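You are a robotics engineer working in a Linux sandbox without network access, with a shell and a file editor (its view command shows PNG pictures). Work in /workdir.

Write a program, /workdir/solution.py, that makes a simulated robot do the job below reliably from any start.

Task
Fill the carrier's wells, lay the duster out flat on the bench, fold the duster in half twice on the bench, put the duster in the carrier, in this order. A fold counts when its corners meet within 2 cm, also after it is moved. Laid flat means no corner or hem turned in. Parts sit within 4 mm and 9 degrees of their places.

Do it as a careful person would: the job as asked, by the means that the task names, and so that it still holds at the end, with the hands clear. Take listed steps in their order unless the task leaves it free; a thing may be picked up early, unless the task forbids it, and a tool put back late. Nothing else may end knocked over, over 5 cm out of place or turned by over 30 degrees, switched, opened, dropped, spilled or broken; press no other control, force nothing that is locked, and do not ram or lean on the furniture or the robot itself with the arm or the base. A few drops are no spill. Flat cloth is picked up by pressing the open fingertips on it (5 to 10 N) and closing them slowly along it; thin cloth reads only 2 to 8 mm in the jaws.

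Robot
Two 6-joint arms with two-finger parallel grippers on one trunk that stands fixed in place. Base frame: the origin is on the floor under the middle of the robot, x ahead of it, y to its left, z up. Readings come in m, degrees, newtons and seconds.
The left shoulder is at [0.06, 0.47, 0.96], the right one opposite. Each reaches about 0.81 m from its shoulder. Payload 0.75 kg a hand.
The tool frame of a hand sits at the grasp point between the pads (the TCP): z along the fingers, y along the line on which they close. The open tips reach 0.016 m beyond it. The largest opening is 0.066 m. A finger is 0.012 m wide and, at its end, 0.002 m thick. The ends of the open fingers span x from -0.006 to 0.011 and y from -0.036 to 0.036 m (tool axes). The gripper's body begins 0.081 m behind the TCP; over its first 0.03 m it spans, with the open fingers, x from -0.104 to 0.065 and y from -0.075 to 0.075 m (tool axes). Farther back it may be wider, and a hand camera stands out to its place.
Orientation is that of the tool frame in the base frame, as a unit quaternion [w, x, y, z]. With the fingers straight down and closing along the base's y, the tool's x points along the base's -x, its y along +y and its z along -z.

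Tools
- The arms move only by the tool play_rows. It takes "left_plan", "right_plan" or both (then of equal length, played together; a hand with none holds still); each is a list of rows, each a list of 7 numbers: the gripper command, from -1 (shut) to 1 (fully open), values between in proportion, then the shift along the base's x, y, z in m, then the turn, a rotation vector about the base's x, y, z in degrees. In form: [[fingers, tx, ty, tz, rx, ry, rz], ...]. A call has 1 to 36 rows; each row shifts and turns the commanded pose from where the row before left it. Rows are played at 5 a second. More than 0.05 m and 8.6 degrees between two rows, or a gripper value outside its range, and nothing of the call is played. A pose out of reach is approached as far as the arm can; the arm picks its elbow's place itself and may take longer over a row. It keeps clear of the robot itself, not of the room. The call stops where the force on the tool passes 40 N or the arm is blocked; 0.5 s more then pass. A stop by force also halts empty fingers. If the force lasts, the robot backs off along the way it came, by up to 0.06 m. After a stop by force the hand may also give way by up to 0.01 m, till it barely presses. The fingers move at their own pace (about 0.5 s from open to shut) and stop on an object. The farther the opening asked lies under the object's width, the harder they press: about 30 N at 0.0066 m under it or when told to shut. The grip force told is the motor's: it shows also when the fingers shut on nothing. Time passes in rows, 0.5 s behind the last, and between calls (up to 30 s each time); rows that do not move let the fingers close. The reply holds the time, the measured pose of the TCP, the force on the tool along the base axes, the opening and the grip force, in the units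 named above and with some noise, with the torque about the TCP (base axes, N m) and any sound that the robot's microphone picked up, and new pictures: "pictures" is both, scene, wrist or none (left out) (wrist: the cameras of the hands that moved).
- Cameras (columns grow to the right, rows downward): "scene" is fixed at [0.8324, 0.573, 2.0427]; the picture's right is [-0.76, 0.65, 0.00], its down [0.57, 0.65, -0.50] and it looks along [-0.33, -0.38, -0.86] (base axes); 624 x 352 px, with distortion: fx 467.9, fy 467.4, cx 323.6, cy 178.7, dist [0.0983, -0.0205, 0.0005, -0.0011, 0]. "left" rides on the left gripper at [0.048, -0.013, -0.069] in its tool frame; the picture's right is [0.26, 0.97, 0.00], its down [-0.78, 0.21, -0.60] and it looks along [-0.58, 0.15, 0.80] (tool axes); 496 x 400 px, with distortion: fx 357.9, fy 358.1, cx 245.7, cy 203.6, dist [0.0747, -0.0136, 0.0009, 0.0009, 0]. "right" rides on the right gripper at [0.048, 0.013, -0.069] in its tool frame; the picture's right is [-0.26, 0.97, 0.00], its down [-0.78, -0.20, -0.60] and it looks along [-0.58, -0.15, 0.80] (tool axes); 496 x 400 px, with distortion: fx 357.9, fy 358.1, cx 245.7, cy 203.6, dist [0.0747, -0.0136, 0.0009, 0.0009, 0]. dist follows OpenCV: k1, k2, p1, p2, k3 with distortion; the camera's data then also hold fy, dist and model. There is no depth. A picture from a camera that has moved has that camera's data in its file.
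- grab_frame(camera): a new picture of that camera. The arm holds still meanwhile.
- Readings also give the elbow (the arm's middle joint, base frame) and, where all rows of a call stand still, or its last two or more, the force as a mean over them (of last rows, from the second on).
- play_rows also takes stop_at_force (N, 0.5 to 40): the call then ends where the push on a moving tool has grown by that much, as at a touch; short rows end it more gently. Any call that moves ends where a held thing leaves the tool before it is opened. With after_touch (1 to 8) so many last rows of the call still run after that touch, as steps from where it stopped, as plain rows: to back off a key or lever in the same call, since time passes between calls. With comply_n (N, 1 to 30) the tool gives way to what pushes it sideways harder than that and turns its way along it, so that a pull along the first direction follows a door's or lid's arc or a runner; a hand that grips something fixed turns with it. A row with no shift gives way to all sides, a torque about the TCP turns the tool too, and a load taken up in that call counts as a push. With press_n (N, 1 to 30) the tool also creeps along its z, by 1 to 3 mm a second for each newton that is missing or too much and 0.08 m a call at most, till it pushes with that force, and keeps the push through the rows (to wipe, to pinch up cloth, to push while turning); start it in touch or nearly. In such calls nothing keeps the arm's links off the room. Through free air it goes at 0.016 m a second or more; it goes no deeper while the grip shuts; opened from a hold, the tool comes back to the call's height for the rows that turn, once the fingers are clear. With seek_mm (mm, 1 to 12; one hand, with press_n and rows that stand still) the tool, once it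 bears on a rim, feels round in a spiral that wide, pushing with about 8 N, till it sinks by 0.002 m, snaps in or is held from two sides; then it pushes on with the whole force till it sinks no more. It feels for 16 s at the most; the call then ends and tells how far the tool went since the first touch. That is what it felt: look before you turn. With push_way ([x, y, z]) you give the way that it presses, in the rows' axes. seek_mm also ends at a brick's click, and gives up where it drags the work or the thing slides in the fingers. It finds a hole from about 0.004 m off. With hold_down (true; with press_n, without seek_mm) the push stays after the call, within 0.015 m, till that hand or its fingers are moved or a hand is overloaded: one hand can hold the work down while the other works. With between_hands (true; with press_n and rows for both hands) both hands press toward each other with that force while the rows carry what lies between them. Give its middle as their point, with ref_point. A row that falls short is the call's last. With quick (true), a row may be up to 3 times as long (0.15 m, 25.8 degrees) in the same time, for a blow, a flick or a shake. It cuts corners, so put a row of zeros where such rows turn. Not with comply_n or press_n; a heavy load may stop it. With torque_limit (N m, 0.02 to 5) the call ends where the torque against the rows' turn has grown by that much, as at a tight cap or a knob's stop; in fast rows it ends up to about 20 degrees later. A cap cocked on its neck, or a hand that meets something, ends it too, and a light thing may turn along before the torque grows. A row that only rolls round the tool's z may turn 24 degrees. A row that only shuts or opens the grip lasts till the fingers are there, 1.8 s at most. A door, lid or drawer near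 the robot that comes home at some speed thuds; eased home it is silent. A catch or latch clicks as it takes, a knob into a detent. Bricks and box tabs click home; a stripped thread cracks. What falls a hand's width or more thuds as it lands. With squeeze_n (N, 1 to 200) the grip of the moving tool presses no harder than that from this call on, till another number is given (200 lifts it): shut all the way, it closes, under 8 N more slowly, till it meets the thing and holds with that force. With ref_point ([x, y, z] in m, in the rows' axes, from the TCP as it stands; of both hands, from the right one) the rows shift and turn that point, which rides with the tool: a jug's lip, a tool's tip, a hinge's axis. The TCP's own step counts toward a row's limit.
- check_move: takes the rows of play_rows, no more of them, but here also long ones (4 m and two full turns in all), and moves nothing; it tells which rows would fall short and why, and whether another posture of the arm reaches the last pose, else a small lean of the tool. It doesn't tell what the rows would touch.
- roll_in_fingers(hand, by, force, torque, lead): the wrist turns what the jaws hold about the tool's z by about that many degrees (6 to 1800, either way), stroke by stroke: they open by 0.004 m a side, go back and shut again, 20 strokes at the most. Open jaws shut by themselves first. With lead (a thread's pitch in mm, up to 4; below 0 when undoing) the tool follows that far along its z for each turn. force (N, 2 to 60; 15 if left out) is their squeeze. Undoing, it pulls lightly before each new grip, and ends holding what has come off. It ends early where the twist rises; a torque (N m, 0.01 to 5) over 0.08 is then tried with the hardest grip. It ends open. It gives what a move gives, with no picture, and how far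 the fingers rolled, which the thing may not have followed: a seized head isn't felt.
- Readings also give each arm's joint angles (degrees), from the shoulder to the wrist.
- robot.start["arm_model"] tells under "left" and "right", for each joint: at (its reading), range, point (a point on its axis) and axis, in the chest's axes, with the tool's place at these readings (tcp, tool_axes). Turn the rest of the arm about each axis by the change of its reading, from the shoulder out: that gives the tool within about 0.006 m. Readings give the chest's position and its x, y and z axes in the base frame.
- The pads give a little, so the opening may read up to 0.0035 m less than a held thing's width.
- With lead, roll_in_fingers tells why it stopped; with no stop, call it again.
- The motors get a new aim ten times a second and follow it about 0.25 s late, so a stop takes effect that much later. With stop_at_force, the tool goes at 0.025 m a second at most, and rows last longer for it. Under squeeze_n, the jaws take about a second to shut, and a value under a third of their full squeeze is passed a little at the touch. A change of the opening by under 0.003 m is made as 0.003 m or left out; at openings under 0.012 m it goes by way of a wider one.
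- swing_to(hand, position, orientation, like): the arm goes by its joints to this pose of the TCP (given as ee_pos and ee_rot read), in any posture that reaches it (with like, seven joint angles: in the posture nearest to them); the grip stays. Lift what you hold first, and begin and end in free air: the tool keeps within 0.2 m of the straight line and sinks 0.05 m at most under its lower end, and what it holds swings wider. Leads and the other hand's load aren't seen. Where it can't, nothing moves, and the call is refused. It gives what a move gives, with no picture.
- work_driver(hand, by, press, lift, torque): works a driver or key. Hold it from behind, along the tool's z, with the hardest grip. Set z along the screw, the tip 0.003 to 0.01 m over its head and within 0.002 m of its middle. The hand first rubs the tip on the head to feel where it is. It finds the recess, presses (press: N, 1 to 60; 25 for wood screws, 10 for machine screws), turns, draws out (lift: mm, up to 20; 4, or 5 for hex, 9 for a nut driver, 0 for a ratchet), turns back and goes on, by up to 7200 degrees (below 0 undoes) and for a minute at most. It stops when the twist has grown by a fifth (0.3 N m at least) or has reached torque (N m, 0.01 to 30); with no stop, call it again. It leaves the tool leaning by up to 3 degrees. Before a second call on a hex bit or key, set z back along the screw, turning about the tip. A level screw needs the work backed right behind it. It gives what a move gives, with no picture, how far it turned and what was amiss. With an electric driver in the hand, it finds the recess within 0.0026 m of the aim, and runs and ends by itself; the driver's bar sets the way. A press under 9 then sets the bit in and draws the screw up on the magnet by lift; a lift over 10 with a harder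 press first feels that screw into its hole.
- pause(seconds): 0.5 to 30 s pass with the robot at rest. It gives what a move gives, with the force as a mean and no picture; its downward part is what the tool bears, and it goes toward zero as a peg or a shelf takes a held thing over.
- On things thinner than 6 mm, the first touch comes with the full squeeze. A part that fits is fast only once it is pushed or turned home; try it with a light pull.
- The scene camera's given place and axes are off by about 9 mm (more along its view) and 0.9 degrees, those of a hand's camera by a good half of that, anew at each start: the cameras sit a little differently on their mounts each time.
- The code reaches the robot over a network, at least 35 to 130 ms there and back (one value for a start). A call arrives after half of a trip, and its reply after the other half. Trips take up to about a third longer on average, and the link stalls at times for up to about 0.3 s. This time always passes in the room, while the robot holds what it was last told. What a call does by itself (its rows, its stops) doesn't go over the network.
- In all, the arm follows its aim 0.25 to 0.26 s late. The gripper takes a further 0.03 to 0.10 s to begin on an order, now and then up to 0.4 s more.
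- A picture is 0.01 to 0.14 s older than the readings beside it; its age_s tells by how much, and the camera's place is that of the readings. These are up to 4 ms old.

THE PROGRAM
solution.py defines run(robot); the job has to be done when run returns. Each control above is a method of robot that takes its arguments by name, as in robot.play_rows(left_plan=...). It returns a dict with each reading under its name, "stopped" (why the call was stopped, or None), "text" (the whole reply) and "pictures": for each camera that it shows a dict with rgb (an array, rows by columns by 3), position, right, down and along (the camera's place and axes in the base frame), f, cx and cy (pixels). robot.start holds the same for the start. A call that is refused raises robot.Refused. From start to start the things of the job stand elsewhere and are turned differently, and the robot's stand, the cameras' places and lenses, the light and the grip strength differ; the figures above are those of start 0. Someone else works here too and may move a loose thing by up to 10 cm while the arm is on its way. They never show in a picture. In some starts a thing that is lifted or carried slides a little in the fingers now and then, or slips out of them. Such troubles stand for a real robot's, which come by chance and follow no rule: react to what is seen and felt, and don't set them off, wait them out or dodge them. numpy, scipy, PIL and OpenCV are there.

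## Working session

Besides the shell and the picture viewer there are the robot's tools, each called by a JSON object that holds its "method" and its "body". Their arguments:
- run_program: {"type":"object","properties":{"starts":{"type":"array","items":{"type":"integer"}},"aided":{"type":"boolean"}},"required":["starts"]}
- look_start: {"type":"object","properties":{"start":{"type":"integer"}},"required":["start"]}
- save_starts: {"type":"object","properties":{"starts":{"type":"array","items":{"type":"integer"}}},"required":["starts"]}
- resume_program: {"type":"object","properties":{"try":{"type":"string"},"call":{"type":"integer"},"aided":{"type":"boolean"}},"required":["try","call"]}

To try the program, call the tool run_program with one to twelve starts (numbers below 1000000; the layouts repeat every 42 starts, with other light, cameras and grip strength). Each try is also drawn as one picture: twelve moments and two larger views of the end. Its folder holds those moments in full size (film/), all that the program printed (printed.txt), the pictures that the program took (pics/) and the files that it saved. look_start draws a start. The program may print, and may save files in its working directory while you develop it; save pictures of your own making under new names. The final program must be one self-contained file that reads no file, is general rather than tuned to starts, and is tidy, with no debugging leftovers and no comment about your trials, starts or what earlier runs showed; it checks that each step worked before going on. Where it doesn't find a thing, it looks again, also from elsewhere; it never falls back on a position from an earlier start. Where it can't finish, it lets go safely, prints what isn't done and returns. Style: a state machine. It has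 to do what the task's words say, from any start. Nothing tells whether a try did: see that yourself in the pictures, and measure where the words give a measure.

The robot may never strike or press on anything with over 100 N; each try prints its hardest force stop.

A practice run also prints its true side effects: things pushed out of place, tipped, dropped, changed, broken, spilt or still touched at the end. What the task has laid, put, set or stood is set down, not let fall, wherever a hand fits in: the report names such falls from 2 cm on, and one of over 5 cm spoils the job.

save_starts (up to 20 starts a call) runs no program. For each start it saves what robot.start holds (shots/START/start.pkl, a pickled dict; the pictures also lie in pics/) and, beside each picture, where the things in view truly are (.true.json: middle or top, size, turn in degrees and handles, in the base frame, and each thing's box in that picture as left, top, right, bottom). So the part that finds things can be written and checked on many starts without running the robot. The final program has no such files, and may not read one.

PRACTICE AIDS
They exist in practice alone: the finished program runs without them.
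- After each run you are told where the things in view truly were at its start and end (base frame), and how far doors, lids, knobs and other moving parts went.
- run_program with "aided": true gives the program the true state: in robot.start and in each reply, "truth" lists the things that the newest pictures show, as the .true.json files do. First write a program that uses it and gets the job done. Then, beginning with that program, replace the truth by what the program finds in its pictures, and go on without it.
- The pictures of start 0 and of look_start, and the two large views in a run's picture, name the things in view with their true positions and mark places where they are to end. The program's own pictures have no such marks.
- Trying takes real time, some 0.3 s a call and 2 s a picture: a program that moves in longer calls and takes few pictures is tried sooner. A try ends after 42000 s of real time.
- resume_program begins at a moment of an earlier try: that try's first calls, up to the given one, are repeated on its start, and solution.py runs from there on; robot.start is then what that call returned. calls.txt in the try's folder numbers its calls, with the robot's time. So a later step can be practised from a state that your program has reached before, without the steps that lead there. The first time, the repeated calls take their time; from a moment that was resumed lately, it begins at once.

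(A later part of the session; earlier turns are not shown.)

View /workdir/dev/v.png

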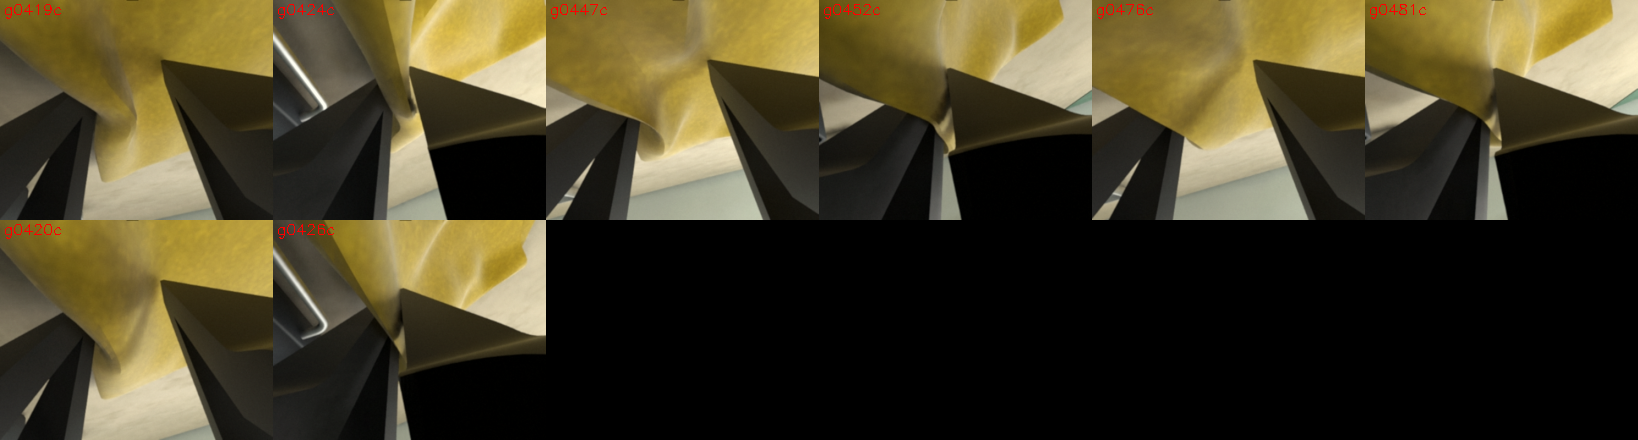

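```bash
cd /workdir/dev; wc -l *.py | tail -30; cat e_cloth.py
```

```text
    30 t33.py
    13 t34.py
    11 t35.py
    28 t36.py
    12 t37.py
    16 t38.py
    49 t4.py
    21 t40.py
    13 t41.py
    12 t42.py
    11 t43.py
    30 t5.py
    32 t6.py
    24 t7.py
    53 t8.py
    41 t9.py
    20 tab.py
     8 vc.py
    11 vw.py
    66 x_cloth.py
    76 x_cloth_old.py
    31 x_crease.py
    92 x_fold.py
    36 x_modes.py
    62 x_pack.py
    11 x_parts.py
    24 x_pinch.py
    16 x_strip.py
     5 x_swing.py
  3986 total
from c_parts import *


# ---------------------------------------------------------------- seeing the duster

SIDE = 0.335        # of the square duster


def yellowness(view):
    """Above zero where the picture shows the duster's colour."""
    red, green, blue = np.moveaxis(blur(view.rgb, 0.7), -1, 0)
    hue = np.minimum(green - 0.62 * red, 1.08 * red - green) / (green + 12)
    strength = (green - blue) / (green + 20)
    pale = view.clear & (strength < 0.27) & (hue > 0) & (green > 90)
    bench = np.percentile(strength[pale], 70) if pale.sum() > 500 else 0.17
    return np.minimum(strength - bench - 0.13, 2 * hue)


def straight(points):
    """The line on the bench (a x + b y + c = 0) that fits these points."""
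    dx, dy, x, y = cv2.fitLine(np.float32(points[:, :2] * 1000), cv2.DIST_HUBER, 3, 1e-2, 1e-3).ravel()
    return np.array([-dy, dx, (dy * x - dx * y) / 1000])


def crossing(first, second):
    x, y, w = np.cross(first, second)
    return np.array([x / (w or 1e-9), y / (w or 1e-9), BENCH])


Tip = collections.namedtuple("Tip", "point inward angle index")


class Outline:
    """The duster from straight above, pieced together from views."""

    def __init__(self, middle, half, step=0.002, height=BENCH + 0.003):
        self.grid, self.height = Grid(middle[:2] - half, middle[:2] + half, step), height
        self.colour = np.full(self.grid.shape, -0.2, np.float32)
        self.creases = np.zeros(self.grid.shape, np.float32)
        self.known = np.zeros(self.grid.shape, bool)
        self.mask = self.known.copy()
        self.field = np.full(self.grid.shape, -1.0)
        self.rim = np.zeros((0, 3))

    def add(self, view):
        colour, seen = self.grid.unwarp(view, yellowness(view), self.height)
        shade = self.grid.unwarp(view, np.log(blur(view.rgb[..., 0], 1.5) + 10), self.height)[0]
        fresh = seen & ~self.known
        self.colour[fresh], self.known = colour[fresh], self.known | seen
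        self.creases[fresh] = np.hypot(*np.gradient(shade, self.grid.step))[fresh]
        patches, count = ndimage.label(ndimage.binary_opening(self.colour > 0))
        if count:
            disc = cv2.getStructuringElement(cv2.MORPH_ELLIPSE, (int(0.018 / self.grid.step) | 1,) * 2)
            largest = np.uint8(patches == np.bincount(patches.ravel())[1:].argmax() + 1)
            self.mask = ndimage.binary_fill_holes(cv2.morphologyEx(largest, cv2.MORPH_CLOSE, disc))
            self.field = ndimage.distance_transform_edt(self.mask) - ndimage.distance_transform_edt(~self.mask)
            contour = max(cv2.findContours(np.uint8(self.mask), cv2.RETR_EXTERNAL, cv2.CHAIN_APPROX_NONE)[0], key=len)
            self.rim = np.c_[self.grid.place(contour[:, 0, ::-1]), np.full(len(contour), BENCH)]
        return self

    @property
    def area(self):
        return self.mask.sum() * self.grid.step ** 2

    @property
    def middle(self):
        return at_height(self.grid.place(np.argwhere(self.mask).mean(0)), BENCH)

    def read(self, raster, points):
        return sample(raster, self.grid.cells(np.atleast_2d(points))[..., ::-1])

    def depth(self, points):
        """How far inside the outline these points lie."""
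        return self.read(self.field, points) * self.grid.step

    def unseen(self):
        """The middle of the longest stretch where the duster runs out of the views, or None."""
        edges, count = ndimage.label(self.mask & ndimage.binary_dilation(~self.known, iterations=2), np.ones((3, 3)))
        if not count:
            return None
        cells = np.argwhere(edges == np.bincount(edges.ravel())[1:].argmax() + 1)
        return at_height(self.grid.place(cells.mean(0)), BENCH)

    def tips(self, reach=0.03):
        """The corners of the outline."""
        if len(self.rim) * self.grid.step < 4 * reach:
            return []
        along = np.r_[0, np.cumsum(length(np.diff(self.rim, axis=0, append=self.rim[:1])))]

        def at(distances):
            return np.stack([np.interp(distances, along[:-1], c, period=along[-1]) for c in self.rim.T], -1)
        back, ahead = unit(at(along[:-1] - reach) - self.rim), unit(at(along[:-1] + reach) - self.rim)
        angles = np.degrees(np.arccos(np.clip((back * ahead).sum(1), -1, 1)))
        inward = unit(back + ahead)
        window = int(1.5 * reach / self.grid.step) | 1
        hidden = self.read(np.float32(ndimage.binary_dilation(~self.known, iterations=2, border_value=1)), self.rim)
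        hidden = ndimage.maximum_filter1d(hidden, window, mode="wrap") > 0
        angles[hidden | (self.depth(self.rim + inward * reach / 3) < 0)] = 180
        angles += np.linspace(0, 1e-3, len(angles))     # breaks ties
        sharpest = ndimage.minimum_filter1d(angles, window, mode="wrap")
        return [Tip(self.rim[i], inward[i], angles[i], i) for i in np.flatnonzero((angles == sharpest) & (angles < 135))]

    def sharpened(self, tip):
        """The tip where its two flanks meet, if they are straight enough for that."""
        for first, last in ((0.014, 0.07), (0.007, 0.04)):
            offsets = np.arange(first / self.grid.step, last / self.grid.step).astype(int)
            flanks = [self.rim[(tip.index + side * offsets) % len(self.rim)] for side in (1, -1)]
            lines = [straight(flank) for flank in flanks]
            point, bent = crossing(*lines), max((flank[:, :2] @ line[:2]).std() for flank, line in zip(flanks, lines))
            if length(point - tip.point) < 0.85 * first and bent < 0.0012:
                back, ahead = (unit(flank.mean(0) - point) for flank in flanks)
                return Tip(point, unit(back + ahead), np.degrees(np.arccos(back @ ahead)), tip.index)
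        return tip

    def roughness(self, tip):
        """How creased the cloth looks behind a tip."""
        points = np.array([tip.point + distance * way(bearing(tip.inward) + angle)
                           for distance in np.arange(0.012, 0.06, 0.003) for angle in range(-40, 41, 5)])
        points = points[self.depth(points) > 0.007]
        return self.read(self.creases, points).mean() if len(points) else np.inf

    def bulge(self, first, second):
        """How far the outline between two tips strays from the straight line."""
        rim = np.roll(self.rim, -first.index, 0) - first.point
        offsets, split = abs(rim @ np.cross(UP, unit(second.point - first.point))), second.index - first.index
        return min(offsets[:split].max(), offsets[split:].max())

    def offset(self, point, inward, half=0.008):
        """How far inward of a point the duster begins, along a short stretch of its edge; NaN if that is not seen."""
        offsets, found = np.arange(-0.05, 0.05, 0.0005), []
        for aside in np.arange(-half, half, 0.002):
            line = point + aside * np.cross(UP, inward) + offsets[:, None] * inward
            entry = (self.depth(line) > 0).argmax()
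            if entry >= 6 and self.read(np.float32(self.known), line[entry - 6]) > 0.99:
                found.append(offsets[entry])
        return np.median(found) if len(found) > 2 else np.nan

    def corners(self):
        """Where the four sides, taken as straight, meet: near right, far right, far left, near left."""
        corners = np.c_[cv2.boxPoints(cv2.minAreaRect(np.float32(self.rim[:, :2]))), np.full(4, BENCH)]
        corners = corners[np.argsort([bearing(corner - corners.mean(0)) for corner in corners])]
        corners = np.roll(corners, -np.argmax(unit(np.roll(corners, -1, 0) - corners)[:, 0]), 0)
        lines = []
        for first, second in zip(corners, np.roll(corners, -1, 0)):
            inward = np.cross(UP, unit(second - first))
            fan = np.linspace(first, second, 30)[4:-4, None] + np.arange(-0.005, 0.1, 0.0005)[:, None] * inward
            lines.append(straight(fan[np.arange(len(fan)), (self.depth(fan) > 0).argmax(1)]))
        return np.array([crossing(lines[i - 1], lines[i]) for i in range(4)])

    def folds(self):
        """0, 1 or 2 where this is the outline of the duster flat, or neatly folded so often; else None."""
        if self.area < SIDE ** 2 / 5:
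            return None
        corners = self.corners()
        sides = length(corners - np.roll(corners, -1, 0))
        strays = self.depth(np.linspace(corners, np.roll(corners, -1, 0), 40)[2:-2])
        print('   SHAPE area %.4f sides' % self.area, (sides * 1e3).round(), 'corners', (self.depth(corners) * 1e3).round(), 'strays', (strays.min(0) * 1e3).round(), (strays.max(0) * 1e3).round(), 'at', corners[0, :2])  # DEV
        if self.depth(corners).min() < -0.012 or abs(strays).max() > 0.011:
            return None
        for folds, shares, most in ((0, (1, 1), 0.012), (1, (0.5, 1), 0.009), (2, (0.5, 0.5), 0.009)):
            excess = sides - SIDE * np.tile(shares, 2)
            if excess.min() > -0.014 and excess.max() < most:
                return folds
        return None


def overhead(arm, point, distance, yaw=0.0):
    """A pose that shows a point from as steeply above as the arm can reach."""
    toward, best = arm.toward(point), None
    for spot, lean in itertools.product((-0.15, -0.3), range(-25, 45, 5)):
        tool = arm.aiming(hand(toward + yaw, lean, toward), point, distance, (0.0, spot))
        steepness = unit(apply(tool, arm.mount[:3, 3]) - point)[2] + 0.1 * spot
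        if (best is None or steepness > best[0]) and tool[2, 3] > BENCH + 0.09 and arm.stretch(tool) < 0.95 \
                and arm.reaches(tool):
            best = steepness, tool
    return viewpoint(arm, point, distance) if best is None else best[1]


def survey(rig, expected):
    """Look until the whole outline of the duster has been seen. Returns None if it is not there."""
    arm, outline, aim = rig.left if expected[1] > -0.08 else rig.right, Outline(expected, 0.55), expected
    park(rig, rig.other(arm))
    for sway in (0, 0, 0, 15, -15, 0):
        rig.move({arm: [clear_of_bench(arm), overhead(arm, aim, 0.46, sway)]}, speed=0.3, grips={arm: 1})
        outline.add(rig.look(arm))
        if outline.area < 0.002:
            return None
        edge = outline.unseen()
        if edge is None:
            break
        aim = edge + 0.04 * unit(edge - outline.middle)
    return outline


def close_look(rig, arm, point):
    """The outline round a point, from just above it."""
    rig.move({arm: [clear_of_bench(arm), overhead(arm, point, 0.24)]}, speed=0.25, grips={arm: 1})
    return Outline(point, 0.09, 0.001).add(rig.look(arm))


def find_duster(rig, carrier, expected):
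    """The duster's outline: looked for where it is expected, then from the scene camera, then along the bench."""
    outline = None if expected is None else survey(rig, expected)
    if outline is None:
        park(rig, *rig.arms)
        rough = Outline(carrier[:3, 3], 0.9, 0.004).add(rig.look_scene())
        spots = [rough.middle] if rough.area > 0.005 else []
        for spot in spots + list(apply(carrier, [(0.05, 0.4, 0), (0.05, 0.1, 0), (0.3, 0.4, 0), (0.05, 0.65, 0)])):
            outline = outline or survey(rig, spot)
    if outline is None:
        raise Setback("the duster is not found")
    return outline


# ---------------------------------------------------------------- taking hold of the duster

DOWN = [0, 0, -1]
GAPE = 0.036        # the opening for letting go
LIP = 0.008         # between a hem and the fingertip that stands on the bench beside it
MARGIN = 0.008      # between a corner's hold and the hem that it carries
HELD = 0.0008       # least opening of fingers that hold cloth

# A way to pinch: the opening, how closely the hand follows the inner finger, and by how many degrees it tilts onto
# the outer finger at first and at last.
Pinch = collections.namedtuple("Pinch", "opening follow tilt rock")
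ONE_PLY, TWO_PLY, CREASE = Pinch(0.036, 0.7, 3.2, 3.2), Pinch(0.056, 1.0, 3.2, 3.2), Pinch(0.06, 1.0, 6.2, 15.0)

# Where a hold was taken, the bearings (from the hand's yaw) of the hem that it carries and of the way out of the
# cloth, and how much of that hem's length it takes up.
Hold = collections.namedtuple("Hold", "tool hem outward inset", defaults=(0.0, 90.0, 0.034))


def yaw_of(arm):
    """The hand's yaw, were it stood upright."""
    axis = np.cross(arm.tool[:3, 2], -UP)
    return bearing(turn(unit(axis) * np.arccos(-arm.tool[2, 2])) @ arm.tool[:3, 1]) - 90


def easiest(arm, tools, suits=lambda tool: True, easy=0.93):
    """The first pose well within reach, else the least stretched one within reach at all, else None."""
    for tool in sorted(tools, key=lambda tool: max(arm.stretch(tool), easy)):
        if arm.stretch(tool) < 0.965 and suits(tool) and arm.reaches(tool):
            return tool
    return None


def has_room(tool, opening, solids):
    """Whether a hand with its fingertips near the bench keeps clear of the robot's stand and of the solids."""
    points = apply(tool, hand_points(opening))
    points[:, 2] = np.maximum(points[:, 2], BENCH + 0.005)
    return min(tool[0, 3], backed(tool, 0.12)[0, 3]) > 0.245 and clearance(points, solids) > 0.003


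def aloft(arm, point, rotation, easy=0.93):
    """A pose with the fingertips at a point, leaning out of a rotation as far as the reach needs, or None."""
    most = 43 + 400 * np.clip(point[2] - BENCH - 0.02, 0, 0.1)
    tools = [holding(tilted(rotation, way(arm.toward(point)), lean), point) for lean in (*np.arange(0, most, 2.5), -10, -20, -30)]
    return easiest(arm, tools, lambda tool: tool[2, 2] < -np.cos(np.radians(most)), easy)


def tilted(rotation, toward, degrees):
    """The rotation with the fingertips pointing that much farther along a level direction."""
    return turn(np.cross(toward, UP) * np.radians(degrees)) @ rotation


def raised(arm, height):
    tool = aloft(arm, arm.tip + UP * height, arm.tool[:3, :3])
    return backed(arm.tool, height) if tool is None else tool


def clear_of_bench(arm, height=0.12):
    if arm.tip[2] > BENCH + height:
        return arm.tool
    tool = aloft(arm, at_height(arm.tip, BENCH + height), hand(yaw_of(arm)))
    return backed(arm.tool, height) if tool is None else tool


def hand_solid(tool, margin):
    """The gripper's body as an obstacle for the other hand."""
    return tool @ pose(position=(-0.02, 0, -0.25)), np.array([0.085, 0.075, 0.11]), margin


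def over_hem(arm, point, inward, solids, style, freedom=20):
    """A pose with one fingertip on the cloth and the other on the bench beside the hem, or None."""
    toward, tools = arm.toward(point), []
    for change, lean in itertools.product(sorted(range(-freedom, freedom + 1, 10), key=abs), (*range(0, 46, 5), -15)):
< truncated lines 318-537 >
...)

    def hem_poses(self, frame, span, legs):
        """Poses of the hands that carry a hem along the frame. A leg is (x, height) or (x, height, lean, toward)."""
        goals, apart = {}, np.clip(400 * (0.26 - span), 0, 35)      # on a short hem the hands lean away from each other
        for arm, y, side in ((self.right, 0.0, 1), (self.left, span, -1)):
            ahead, goals[arm] = bearing(frame[:3, 0]), []
            for x, z, lean, toward in ((*leg, apart, 90)[:4] for leg in legs):
                rotation = hand(ahead + side * 90 - self.holds[arm].hem, lean, ahead + side * toward)
                goals[arm].append(aloft(arm, apply(frame, (x, y + self.holds[self.right].inset, z)), rotation))
        return goals

    def carry_hem(self, frame, span, legs, speed=0.2):
        self.carry(self.hem_poses(frame, span, legs), speed)

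    def put_hem(self, frame, span):
        """Set the held hem down along the frame's y axis, drawn straight, so that its corners fall outward."""
        self.carry_hem(frame, span, [(MARGIN + 0.02, 0.04, 25, 90)], speed=0.1)
        self.carry_hem(shifted(frame, -0.006 * frame[:3, 1]), span + 0.012, [(MARGIN, 0.014, 25, 90)], speed=0.06)
        self.release()

    def hang_up(self):
        """Lift the hem and draw the hands apart, to its length or until it is taut. Returns their distance."""
        left, right, pulls = self.left, self.right, []
        span = min(length(left.tip - right.tip) - 0.003, self.whole_hem)
        self.carry_hem(lane(self.carrier, 0.275, -0.01), span, [(0.07, 0.38)])
        away = unit(at_height(left.tip - right.tip, 0))
        while span < self.whole_hem - 0.01 and len(pulls) < 20:
            before = length(left.tip - right.tip)
            self.carry({left: [shifted(left.tool, away * 0.012)]}, speed=0.08)
            pulls.append((right.force - left.force) @ away / 2)
            span = length(left.tip - right.tip)
            if span - before < 0.006 or pulls[-1] - pulls[0] > 2.5:
                return span - 0.008
        return self.whole_hem

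    def draw_over_edge(self, frame, span):
        """Lower the hanging duster before the bench and draw it over the edge, till its lower hem lies at the frame's origin."""
        before = apply(inverse(frame) @ self.carrier, [(-0.185, 0.25, 0), (-0.185, 0.55, 0)])[:, 0].min()
        self.carry_hem(frame, span, [(before, 0.38), (before, 0.3)])
        self.carry_hem(frame, span, [(-0.02, 0.28), (0.09, 0.23), (0.17, 0.175)], speed=0.15)
        self.carry_hem(frame, span, [(0.2, 0.16)], speed=0.06)

    def lay_away(self, span):
        """Lay the hanging duster out from the bench's edge on, and let go as far away as the right hand reaches."""
        frame = lane(self.carrier, 0.28, -0.01)
        self.draw_over_edge(frame, span)
        ends = itertools.product(np.arange(0.32, 0.15, -0.01), np.arange(0.015, 0.05, 0.01))
        for reach, height in sorted(ends, key=lambda end: end[1] - 0.5 * end[0]):
            last = self.hem_poses(frame, span, [(reach, height)])[self.right][0]
            if last is not None and has_room(last, GAPE, self.solids):
                break
        print('   LAY span %.3f release at %.3f %.3f' % (span, reach, height))  # DEV
        self.carry_hem(frame, span, [(reach - 0.02, 0.09), (reach, height)], speed=0.15)
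        self.release()

    def swing_out(self, span):
        """Swing the hanging duster out, so that its far hem lands beyond the hands' reach, and draw it straight."""
        frame = lane(self.carrier, 0.275, -0.01)
        for reach in np.arange(0.31, 0.15, -0.01):
            if self.hem_poses(frame, span, [(reach + 0.005, 0.365)])[self.right][0] is not None:
                break
        print('   SWING span %.3f reach %.3f' % (span, reach))  # DEV
        legs = [(reach - short, height) for short, height in
                ((0.27, 0.365), (0.18, 0.365), (0.09, 0.365), (0, 0.365), (0, 0.345), (0.025, 0.245), (0.07, 0.16), (0.09, 0.14))]
        self.carry_hem(frame, span, legs[:1])
        self.rig.take(self.rig.robot.pause(seconds=2.0))
        self.carry_hem(frame, span, legs[1:], speed=None)
        self.carry_hem(frame, span, [(0.09, 0.085)], speed=0.12)
        self.put_hem(frame, span)

    # -------- folding

    def lower_corner(self, arm, expected, ahead, across):
        """The corner that lies on the bench, seen from the hand above it; NaN while the carried cloth hides it."""
        outline = Outline(expected, 0.09, 0.001).add(self.rig.look(arm))
        hem = outline.offset(expected + 0.03 * across, ahead, 0.012)
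        flank = outline.offset(expected + (np.nan_to_num(hem) + 0.012) * ahead, across, 0.007)
        draw(self.rig, outline, 'hem', [expected]); print('   CORNER %s %.3f %.3f' % (arm.side, hem, flank))  # DEV
        return expected + hem * ahead + flank * across

    def fold_square(self):
        """Lay the held duster's lower half anew, and bring the held hem back onto the corners that are seen lying there."""
        frame, span = lane(self.carrier, 0.3, 0.03), self.whole_hem
        ahead, across = frame[:3, 0], frame[:3, 1]
        self.draw_over_edge(frame, span)
        for legs in ([(0.15, 0.125, 20), (0.065, 0.07, 45)], [(0.04, 0.06, 45)], [(0.015, 0.055, 45)]):
            self.carry_hem(frame, span, [(*leg, 145) for leg in legs], speed=0.1)
            right = self.lower_corner(self.right, apply(frame, (0, 0, 0)), ahead, across)
            left = self.lower_corner(self.left, apply(frame, (0, SIDE, 0)), ahead, -across)
            if np.isfinite(left + right).all():
                middle = np.array([0.002, SIDE / 2 - 0.002, 0])
                self.put_hem(holding(spin(bearing(left - right) - 90), (left + right) / 2, middle), span)
                return
        raise Setback("the duster's lower corners are not seen")

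    def edge_point(self, arm, corner, along, inward, distance):
        """From close by: the point of the folded duster's edge that lies this far along it from a corner."""
        outline = close_look(self.rig, arm, corner + 0.04 * along + 0.015 * inward)
        point = corner + (distance + np.nan_to_num(outline.offset(corner + 0.03 * inward, along))) * along
        offset = outline.offset(point, inward)
        print('   EDGE %.4f %.4f' % ((point - corner) @ along - distance, offset))  # DEV
        if np.isnan(offset):
            raise Setback("the duster's edge is no longer where it was seen")
        return point + offset * inward

    def take_edge(self, arm, point, inward, style):
        """Pinch all layers at an edge of the folded duster, lift them and see that none has stayed behind."""
        tool = over_hem(arm, point, inward, self.solids, style)
        if not self.pinch(arm, tool, inward, style):
            raise Setback("the fingers got no hold of the duster")
        self.holds[arm] = Hold(tool, outward=bearing(-inward) - bearing(tool[:3, 1]) + 90)
        self.carry_edge(arm, point, inward, [(0.075, 0.068, style.rock - 3)], speed=0.08)
        view = self.rig.look(arm)
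        pixels = view.pixels([point + inset * inward + offset * np.cross(UP, inward)
                              for inset in (0.008, 0.012, 0.016) for offset in np.arange(-0.06, 0.06, 0.003)])
        cloth = sample(yellowness(view), pixels[view.sees(pixels)]) > 0
        if cloth.sum() > 0.4 * len(cloth) + 2:
            raise Setback("the fingers did not get all layers")

    def carry_edge(self, arm, origin, inward, legs, speed=0.1):
        """Take a held edge along a line. A leg is (distance, height, lean of the fingertips along the line)."""
        hold = self.holds[arm]
        level = hand(bearing(-inward) - hold.outward, -np.degrees(np.arcsin(hold.tool[2, 0])))
        self.carry({arm: [aloft(arm, origin + distance * inward + UP * height, tilted(level, inward, lean))
                          for distance, height, lean in legs]}, speed)

    def fold_strip(self, corners):
        """With the left hand, bring the strip's right end onto its left end."""
        arm, along = self.left, unit(corners[3] - corners[0])
        ahead = np.cross(along, UP)
        left = self.edge_point(arm, corners[3], ahead, -along, 0.066)
        right = self.edge_point(arm, corners[0], ahead, along, 0.07)
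        self.take_edge(arm, right, along, TWO_PLY)
        legs = [(0.12 - length(left - right), 0.08, -30), (-0.16, 0.078, -45), (-0.1, 0.064, -35), (-0.072, 0.052, -30)]
        self.carry_edge(arm, left, along, legs)
        self.carry_edge(arm, left, along, [(-0.038, 0.018, -30)], speed=0.05)
        self.stroke({arm: along})
        self.holds.clear()

    # -------- putting the folded duster away

    def shift_packet(self, arm, corners, goal):
        """Slide the folded duster, square to the carrier, till the middle of its crease lies at a goal."""
        inward, behind = np.cross(UP, unit(corners[1] - corners[0])), self.carrier[:3, 1]
        points = np.linspace(corners[:2].mean(0) + 0.035 * inward, goal + 0.035 * behind, 5)
        yaws = np.linspace(bearing(inward), bearing(behind), 5) - 180 * (arm is self.left)
        self.slide(arm, [easiest(arm, [holding(hand(yaw, lean), point) for lean in range(0, 46, 3)],
                                 lambda tool: has_room(tool, OPENING, self.solids)) for point, yaw in zip(points, yaws)], OPENING)

    def loading_place(self):
        """Where the right hand can take the crease beside the carrier, as near its middle line as may be."""
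        behind = self.carrier[:3, 1]
        for nearer in np.arange(0, 0.1, 0.01):
            place = apply(self.carrier, (-nearer, 0.238, 0))
            place = place + behind * max(0.0, -0.06 - place[1])
            if over_hem(self.right, place + 0.015 * behind, behind, self.solids, CREASE) is not None:
                break
        return place

    def stow_packet(self, corners):
        """With the right hand, draw the folded duster by its crease low over the wall, and lay it in the compartment."""
        arm, along, behind = self.right, unit(corners[1] - corners[0]), self.carrier[:3, 1]
        inward, goal = np.cross(UP, along), apply(self.carrier, COMPARTMENT)
        park(self.rig, self.left)
        self.take_edge(arm, self.edge_point(arm, corners[0], along, inward, SIDE / 4), inward, CREASE)
        stack(self.rig, 'taken')  # DEV
        legs = [(0.17, 0.062, 15), (0.11, 0.055, 20), (0.07, 0.03, 20), (0.03, 0.018, 15), (-0.04, 0.017, 3)]
        self.carry_edge(arm, goal, behind, legs, speed=0.07)
        self.rig.set_grip(arm, GAPE)
        self.carry_edge(arm, goal, behind, [(-0.052, 0.022, -10), (-0.066, 0.04, -15), (-0.066, 0.12, -15)], speed=0.08)
        self.holds.clear()


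class Opener:
    """Chooses, from each new outline, the next move that brings a crumpled or badly folded duster nearer to flat."""

    def __init__(self, hands):
        self.hands = hands
        self.begin()

    def begin(self, folded=False):
        self.marks = []     # places where a tip is less worth taking
        self.head = None        # where the hanging duster was let go: the tip farthest from there is a true corner
        self.best, self.fruitless = 0.0, 9 if folded else 0
        self.smoothed, self.swung = 0, False

    def doubts(self, outline, tips):
        """How unlike a true corner each tip is."""
        points = np.array([tip.point for tip in tips]).reshape(-1, 3)
        doubts = np.array([abs(tip.angle - 88) / (15 if tip.angle > 88 else 22) + min(outline.roughness(tip), 40) / 12 for tip in tips])
        for point, weight in self.marks:
            doubts += weight * (length(points - point) < 0.055)
        if self.head is not None and tips:
            doubts += 10 * (length(outline.rim - self.head).max() - length(points - self.head)) - 1.5
        return doubts

    def choose(self, outline):
        """The cost of the tips most like the ends of one hem; these; and how to drag one of them into reach first."""
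        hands = self.hands
        meeting = apply(hands.carrier, (0.02, 0.26, 0))     # a spot that both hands reach

        def taking(arm, tip, other, *more):
            return over_corner(arm, tip, other.point, hands.solids + list(more))[0]

        tips = [tip for tip in outline.tips() if apply(inverse(hands.carrier), tip.point)[0] > -0.142]
        pairs, best = [], (np.inf, None, None, None)
        for (first, one), (second, two) in itertools.permutations(zip(tips, self.doubts(outline, tips)), 2):
            across = second.point - first.point
            pairs.append((one + two + 40 * outline.bulge(first, second) + 0.5 * (1 - unit(across)[1])
                          + max(3 * (SIDE - length(across)), 40 * (length(across) - SIDE - 0.01)), first, second))
        for cost, first, second in sorted(pairs, key=lambda pair: pair[0]):
            if cost > best[0]:
                break
            right = taking(hands.right, first, second)
            if right is not None and second.point[1] - first.point[1] > 0.08 \
                    and taking(hands.left, second, first, hand_solid(right, 0.035)) is not None:
                return cost, first, second, None
            drags = [(first, meeting)] if length(first.point - meeting) > 0.07 else []
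            drags += [(second, first.point + 0.29 * way(70))] * (right is not None)
            for tip, goal in drags:
                tools = hands.dragging(tip, goal, unit(outline.middle - goal)) if cost + 1 < best[0] else None
                if tools is not None:
                    best = cost + 1, first, second, tools
        return best

    def step(self, outline):
        hands = self.hands
        if self.smoothed < 3 and hands.smooth(outline):
            self.smoothed += 1
            return
        if self.best and outline.area > 1.15 * self.best:
            self.fruitless = 0
        self.best, self.smoothed = max(self.best, outline.area), 0
        cost, first, second, drag = self.choose(outline) if self.fruitless < 5 else (np.inf, None, None, None)
        print('   CHOICE %.1f' % cost, first and (int(first.angle), int(second.angle), drag and drag[0][:2, 3]))  # DEV
        if cost > 11:
            self.begin()
            self.head = hands.fetch(outline)
            return
        self.marks, self.head = self.marks + [(first.point, 0.7), (second.point, 0.7)], None
        self.fruitless += 1
        if drag is not None:
            hands.slide(hands.left, drag, 0)
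            self.marks = [(apply(drag[-1], TIP), -1.5)]
            return
        self.fruitless += 1
        hands.take_hem(first, second)
        span = hands.hang_up()
        near_hem = np.cross(first.inward + second.inward, second.point - first.point)[2] > 0
        self.swung = near_hem and not self.swung and cost < 3.5 and span > hands.whole_hem - 0.02
        (hands.swing_out if self.swung else hands.lay_away)(span)
        self.marks = [(at_height(arm.tip, BENCH), 1.5) for arm in hands.rig.arms]
```

```bash
cd /workdir/dev; cat g_job.py; cat devjob.py
```

```text
from e_cloth import *


# ---------------------------------------------------------------- the state machine

class Job:
    """Each state is a method that does one step, checks it and returns the next state."""

    patience = 70       # visits to one state

    def __init__(self, robot):
        self.rig = Rig(robot)
        self.calibration = Calibration(self.rig)
        self.parts = make_parts()
        self.waiting = list(self.parts)
        self.held = self.goals = None       # the carried part in the tool frame, and where it may go
        self.outline = self.expected = None     # the duster as last seen, and where to look for it next
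        self.folds = None       # as last seen, since it lay flat; None: it has to be laid out
        self.hands = ClothHands(self.rig)
        self.opener = Opener(self.hands)
        self.setbacks = collections.Counter()
        self.calibrated = self.parts_seen = self.stowed = self.stuck = False

    @property
    def carrier(self):
        return self.calibration.carrier

    def run(self, state):
        visits = collections.Counter()
        while state is not None:
            visits[state] += 1
            try:
                state = state()
            except (Setback, self.rig.robot.Refused) as setback:
                print(f"{state.__name__}: {setback}")
                self.setbacks[state] += 1
                self.stuck = self.stuck or self.setbacks[state] > 7
                state = {self.recover: self.open_hands, self.open_hands: None, self.finish: None}.get(state, self.recover)
            if state == self.resume and (self.stuck or max(visits.values()) > self.patience):
                state = self.finish
        self.report()

    def resume(self):
        """With empty hands: on to the first step that is not done."""
        if not self.calibrated:
            return self.get_ready
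        if self.waiting:
            return self.take_part if self.parts_seen else self.find_parts
        return self.inspect_duster

    def recover(self):
        """After a setback: set down what is held."""
        self.parts_seen = False
        if self.hands.holds:
            self.hands.put_down()
        else:
            let_go(self.rig)
        return self.open_hands

    def open_hands(self):
        rig = self.rig
        for arm in rig.arms:
            if arm.width < GAPE - 0.01:
                rig.set_grip(arm, GAPE)
            if self.waiting:
                rise(rig, arm)
            else:
                rig.move({arm: clear_of_bench(arm)}, speed=0.1)
        self.hands.holds.clear()
        return self.resume

    def finish(self):
        park(self.rig, *self.rig.arms)

    def report(self):
        undone = [f"the {part.name} is not in its well" for part in self.waiting]
        if self.folds != 2:
            undone.append("the duster is not laid flat and folded twice" if self.folds is None else "the duster is not folded twice")
        if not self.stowed:
            undone.append("the duster is not in the carrier")
        print("Not done: " + "; ".join(undone) + "." if undone else "Done.")

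    def get_ready(self):
        rig = self.rig
        park(rig, rig.left, rig.right)
        guess = guess_carrier(rig)
        for arm, angles in ((rig.right, RIGHT_ANGLES), (rig.left, LEFT_ANGLES)):
            calibrate_fingers(rig, self.calibration, arm)
            calibrate_arm(rig, self.calibration, arm, guess, angles)
            park(rig, arm)
        self.calibrated = True
        return self.resume

    # -------- the wells

    def solids(self, part, margin=0.0):
        return carrier_solids(self.carrier) + [solid(other, margin if other in self.waiting else margin / 2)
                                               for other in self.parts if other is not part and other.frame is not None]

    def find_parts(self):
        """Look over the bench round the carrier until every loose part has been seen."""
        scores = dict.fromkeys(self.waiting, SURE)
        spots = [part.middle for part in self.waiting[:1] if part.frame is not None] + list(apply(self.carrier, [
            (0.2, 0.11, 0.03), (0.2, 0.0, 0.03), (0.2, -0.11, 0.03), (0.04, 0.07, 0), (0.02, -0.11, 0), (0.2, 0.22, 0),
            (0.3, 0.1, 0), (0.3, -0.1, 0), (0.2, -0.24, 0), (0.0, -0.25, 0), (-0.06, 0.07, 0), (0.02, 0.26, 0)]))
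        for number, spot in enumerate(spots):
            view, maps = look_down(self.rig, self.rig.right, spot, 0.34, -0.7 * self.rig.right.toward(spot))
            for part in self.waiting:
                if scores[part] < 0.68:
                    scores[part] = part.find(view, maps, scores[part], part.handled or number > 2)
            if min(scores.values()) > (0.55 if number < 5 else SURE):
                break
        for part in self.waiting:
            if scores[part] == SURE:
                part.frame = None
        self.waiting.sort(key=lambda part: part.frame is None)
        self.parts_seen = True
        return self.take_part

    def take_part(self):
        rig, arm, part = self.rig, self.rig.right, self.waiting[0]
        if part.frame is None:
            raise Setback(f"the {part.name} is not found")
        view, maps = look_down(rig, arm, part.middle, 0.21, -0.5 * arm.toward(part.middle))
        score = part.find(view, maps, SURE)
        if score == SURE:
            raise Setback(f"the {part.name} is no longer where it was seen")
        well, part.handled = well_frame(self.carrier, part.name), True
        if length(apply(part.frame, UP * part.height) - apply(well, UP * part.height)) < 0.008:
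            return self.check_part
        print(part.name, 'score %.2f' % score, part.frame[:3, 3], part.frame[:3, 2], part.fallen)  # DEV
        hold, self.goals = plan_move(arm, part, self.carrier, self.solids(part, 0.003))
        if hold is None:
            self.waiting.append(self.waiting.pop(0))
            raise Setback(f"there is no room to take the {part.name}")
        grasp(rig, arm, part, hold)
        self.held = in_fingers(rig, arm, part, inverse(hold))
        return self.place_part

    def place_part(self):
        """Stand the part in its well or, where the grip does not allow that, in the compartment to take it anew."""
        rig, arm, part = self.rig, self.rig.right, self.waiting[0]
        aside = apply(self.carrier, COMPARTMENT)
        for goals in (self.goals, standing_aside(self.carrier, True), [part.frame]):
            _, goal = cheapest(arm, part, goals, inverse(self.held), SPARE / 2, self.solids(part))
            if goal is not None:
                way_ = plan_carry(arm, part, self.held, goal @ inverse(self.held), self.solids(part, 0.012), aside)
                for leg in (way_[0], way_[1:], shifted(goal @ inverse(self.held), UP * 0.038)):
                    rig.move({arm: leg}, speed=0.1)
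                    still_held(arm, part)
                self.held = in_fingers(rig, arm, part, self.held)
                if set_down(rig, arm, part, self.held, goal):
                    part.frame, part.fallen = goal, bool(goal[2, 2] < 0.5)
                    return self.check_part if length(gap(goal, well_frame(self.carrier, part.name))[3:]) < 0.005 else self.resume
        raise Setback(f"the {part.name} cannot be set down")

    def check_part(self):
        part = self.waiting[0]
        spot = 0.6 * part.middle + 0.4 * apply(self.carrier, WELLS_MIDDLE)
        for yaw in (0, 30):
            view, maps = look_down(self.rig, self.rig.right, spot, 0.26, yaw - 0.7 * self.rig.right.toward(spot))
            follow_carrier(self.calibration, view)
            if seated(part, view, maps, well_frame(self.carrier, part.name)):
                self.waiting.pop(0)
                return self.resume
        raise Setback(f"the {part.name} is not seen in its well")

    # -------- the duster

    def inspect_duster(self):
        """See how the duster lies, and go on with the step that it is ready for."""
        self.hands.carrier, self.hands.solids = self.carrier, self.solids(None)
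        self.outline = find_duster(self.rig, self.carrier, self.expected)
        self.expected, folds = self.outline.middle, self.outline.folds()
        draw(self.rig, self.outline, str(folds))  # DEV
        if self.folds is not None:
            self.opener.begin(folded=self.outline.area < 0.4 * SIDE ** 2)
        self.folds = folds if not folds or self.folds is not None and folds <= self.folds + 1 else None
        self.stowed = abs(apply(inverse(self.carrier), self.outline.rim) - COMPARTMENT)[:, :2].max() < 0.115
        closeups(self, folds); checkpoint(self)  # DEV
        if self.stowed and self.folds == 2:
            return self.check_wells
        return {None: self.open_duster, 0: self.fold_first, 1: self.fold_second, 2: self.stow_duster}[self.folds]

    def open_duster(self):
        self.opener.step(self.outline)
        self.expected = apply(lane(self.carrier, 0.275, -0.01), (0.15, 0.15, 0))
        return self.resume

    def fold_first(self):
        tips, corners = self.outline.tips(), self.outline.corners()
        self.hands.take_hem(*(min(tips, key=lambda tip: length(tip.point - corner)) for corner in corners[[0, 3]]))
        self.hands.fold_square()
        self.expected = at_height((self.rig.left.tip + self.rig.right.tip) / 2, BENCH) + (SIDE / 4, 0, 0)
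        return self.resume

    def fold_second(self):
        corners = self.outline.corners()
        self.hands.fold_strip(corners)
        self.expected = (self.expected + corners[2:].mean(0)) / 2
        return self.resume

    def stow_duster(self):
        corners, place, behind = self.outline.corners(), self.hands.loading_place(), self.carrier[:3, 1]
        if length(corners[:2].mean(0) - place) > 0.015:
            self.hands.shift_packet(self.rig.left, corners, place)
            self.expected = place + SIDE / 4 * behind
        else:
            self.hands.stow_packet(corners)
            self.expected = apply(self.carrier, COMPARTMENT)
        return self.resume

    def check_wells(self):
        """At the end: see that every part still stands in its well."""
        arm, spot, missed = self.rig.right, apply(self.carrier, WELLS_MIDDLE), self.parts
        for yaw in (0, 30, -30):
            view, maps = look_down(self.rig, arm, spot, 0.28, yaw - 0.7 * arm.toward(spot))
            follow_carrier(self.calibration, view)
            missed = [part for part in missed if not seated(part, view, maps, well_frame(self.carrier, part.name))]
            if not missed:
                return self.finish
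        self.waiting = missed
        raise Setback(f"the {missed[0].name} is no longer seen in its well")


def run(robot):
    job = Job(robot)
    job.run(job.resume)
from devutil import *
from g_job import *
hook_outline(Outline)
START=os.getcwd().split('start')[-1]
def resumed(name,robot):
    job=Job.__new__(Job); got=load(name,robot)
    if isinstance(got[1],dict): job.rig=got[0]; job.__dict__.update(got[1])
    else:
        job.rig,job.calibration=got[:2]; job.parts=make_parts(); job.waiting=[]
        for p in job.parts: p.frame=well_frame(job.carrier,p.name); p.fallen=False; p.handled=True
    for k,v in DEFAULTS().items(): job.__dict__.setdefault(k,v)
    job.setbacks=collections.Counter(); numbered(job.rig.robot); renew(job); return job
def DEFAULTS(): return dict(holds={},folds=None,outline=None,expected=None,marks=[],held=None,goals=None,calibrated=True,parts_seen=False,stowed=False,stuck=False)
def keep(job,name): save(name+'_'+START,job.rig,{k:v for k,v in job.__dict__.items() if k not in('rig','setbacks')})
Arm.balance=np.ones(3,np.float32)
def shot(rig,arm,name): cv2.imwrite('g%s.png'%name,np.uint8(np.clip(rig.look(arm).rgb[...,::-1],0,255)))
def tilt(T,axis,deg): return holding(turn(axis*np.radians(deg))@T[:3,:3],apply(T,TIP))
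def variant():
    k=int(open('/workdir/ck/variant').read()); open('/workdir/ck/variant','w').write(str(k+1)); return k
def tcorners(rig):
    return np.array(truth_of(rig.robot.grab_frame(camera='scene'))['duster']['own_corners'])

def checkpoint(job):
    rig=job.rig; rob=rig.robot; rep=rig.reply; rig.robot=None; rig.reply={k:v for k,v in rep.items() if k!='pictures'}
    d={k:v for k,v in job.__dict__.items() if k not in('rig','setbacks')}; job.calibration.sightings=[]
    os.makedirs('ck',exist_ok=True); pickle.dump((rig,d),__import__('gzip').open('ck/%d.pkl.gz'%rob.n,'wb',1)); rig.robot=rob; rig.reply=rep
    print('STATE folds',job.folds,'t=%.0f'%rep['time'])
builtins.checkpoint=checkpoint
def again(run,call,robot):
    """the job as it was after an inspection; returns it and its next state"""
    job=Job.__new__(Job); job.rig,d=pickle.load(__import__('gzip').open('/workdir/runs/%s/ck/%d.pkl.gz'%(run,call))); job.__dict__.update(d)
    for k,v in DEFAULTS().items(): job.__dict__.setdefault(k,v)
    job.rig.robot=Proxy(robot,call); job.setbacks=collections.Counter(); numbered(job.rig.robot); renew(job)
    return job,{None:job.open_duster,0:job.fold_first,1:job.fold_second,2:job.stow_duster}[job.folds]

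def watch_pinches(job):
    """a picture after every closing"""
    real=job.rig.robot._r
    class W:
        def __getattr__(s,n): return getattr(real,n)
        def play_rows(s,**k):
            side='left' if 'left_plan' in k else 'right'; closing='press_n' in k and k[side+'_plan'][-1][0]<-0.99
            r=real.play_rows(**k,**({'pictures':'wrist'} if closing else {}))
            if closing: cv2.imwrite('g%03dshut_%.0f.png'%(job.rig.robot.n,r[side+'_gripper_width']*1e4),np.uint8(r['pictures'][side]['rgb'][70:370,100:400,::-1]))
            return r
    job.rig.robot._r=W()

def trace_legs(job,split=True):
    import e_cloth
    real=e_cloth.carry
    def carry(rig,goals,speed=0.2):
        n=len(next(iter(goals.values())))
        for g in ([{a:t[i:i+1] for a,t in goals.items()} for i in range(n)] if split else [goals]):
            real(rig,g,speed); c=tcorners(rig)
            print('LEG',*[((a.tip-UP*BENCH)*1e3).round().astype(int) for a in goals],'|',*((c-UP*BENCH)*1e3).round().astype(int))
    e_cloth.carry=carry

def guarded(f):
    def run(robot):
        quiet()
        try: f(robot)
        except Exception:
            import traceback; print('CRASH',' | '.join(l.strip() for l in traceback.format_exc().split('\n')[-9:] if '^^' not in l and l.strip())[-420:],file=sys.__stdout__)
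    return run

def closeups(job,folds):
    o=job.outline; rig=job.rig
    if not 0.024<o.area<0.036 or o.depth(o.corners()).min()<-0.02: return
    q=o.corners(); arm=rig.left if o.middle[1]>-0.08 else rig.right; p=q[3]+0.03*unit(q[1]-q[3]); stack(rig,'seen')
    T=[t for t in (arm.aiming(hand(yaw,lean),p,0.19,(0.0,-0.25)) for yaw in (-40,-20,0) for lean in (-10,0,10)) if arm.reaches(t) and t[0,3]>0.24]
    if T: rig.move({arm:T[0]},speed=0.25); snap(rig,arm,'c')
builtins.closeups=closeups

def renew(job):
    if not hasattr(job,'hands'): job.hands=ClothHands(job.rig); job.opener=Opener(job.hands)
    job.hands.carrier,job.hands.solids=job.carrier,job.solids(None)
```

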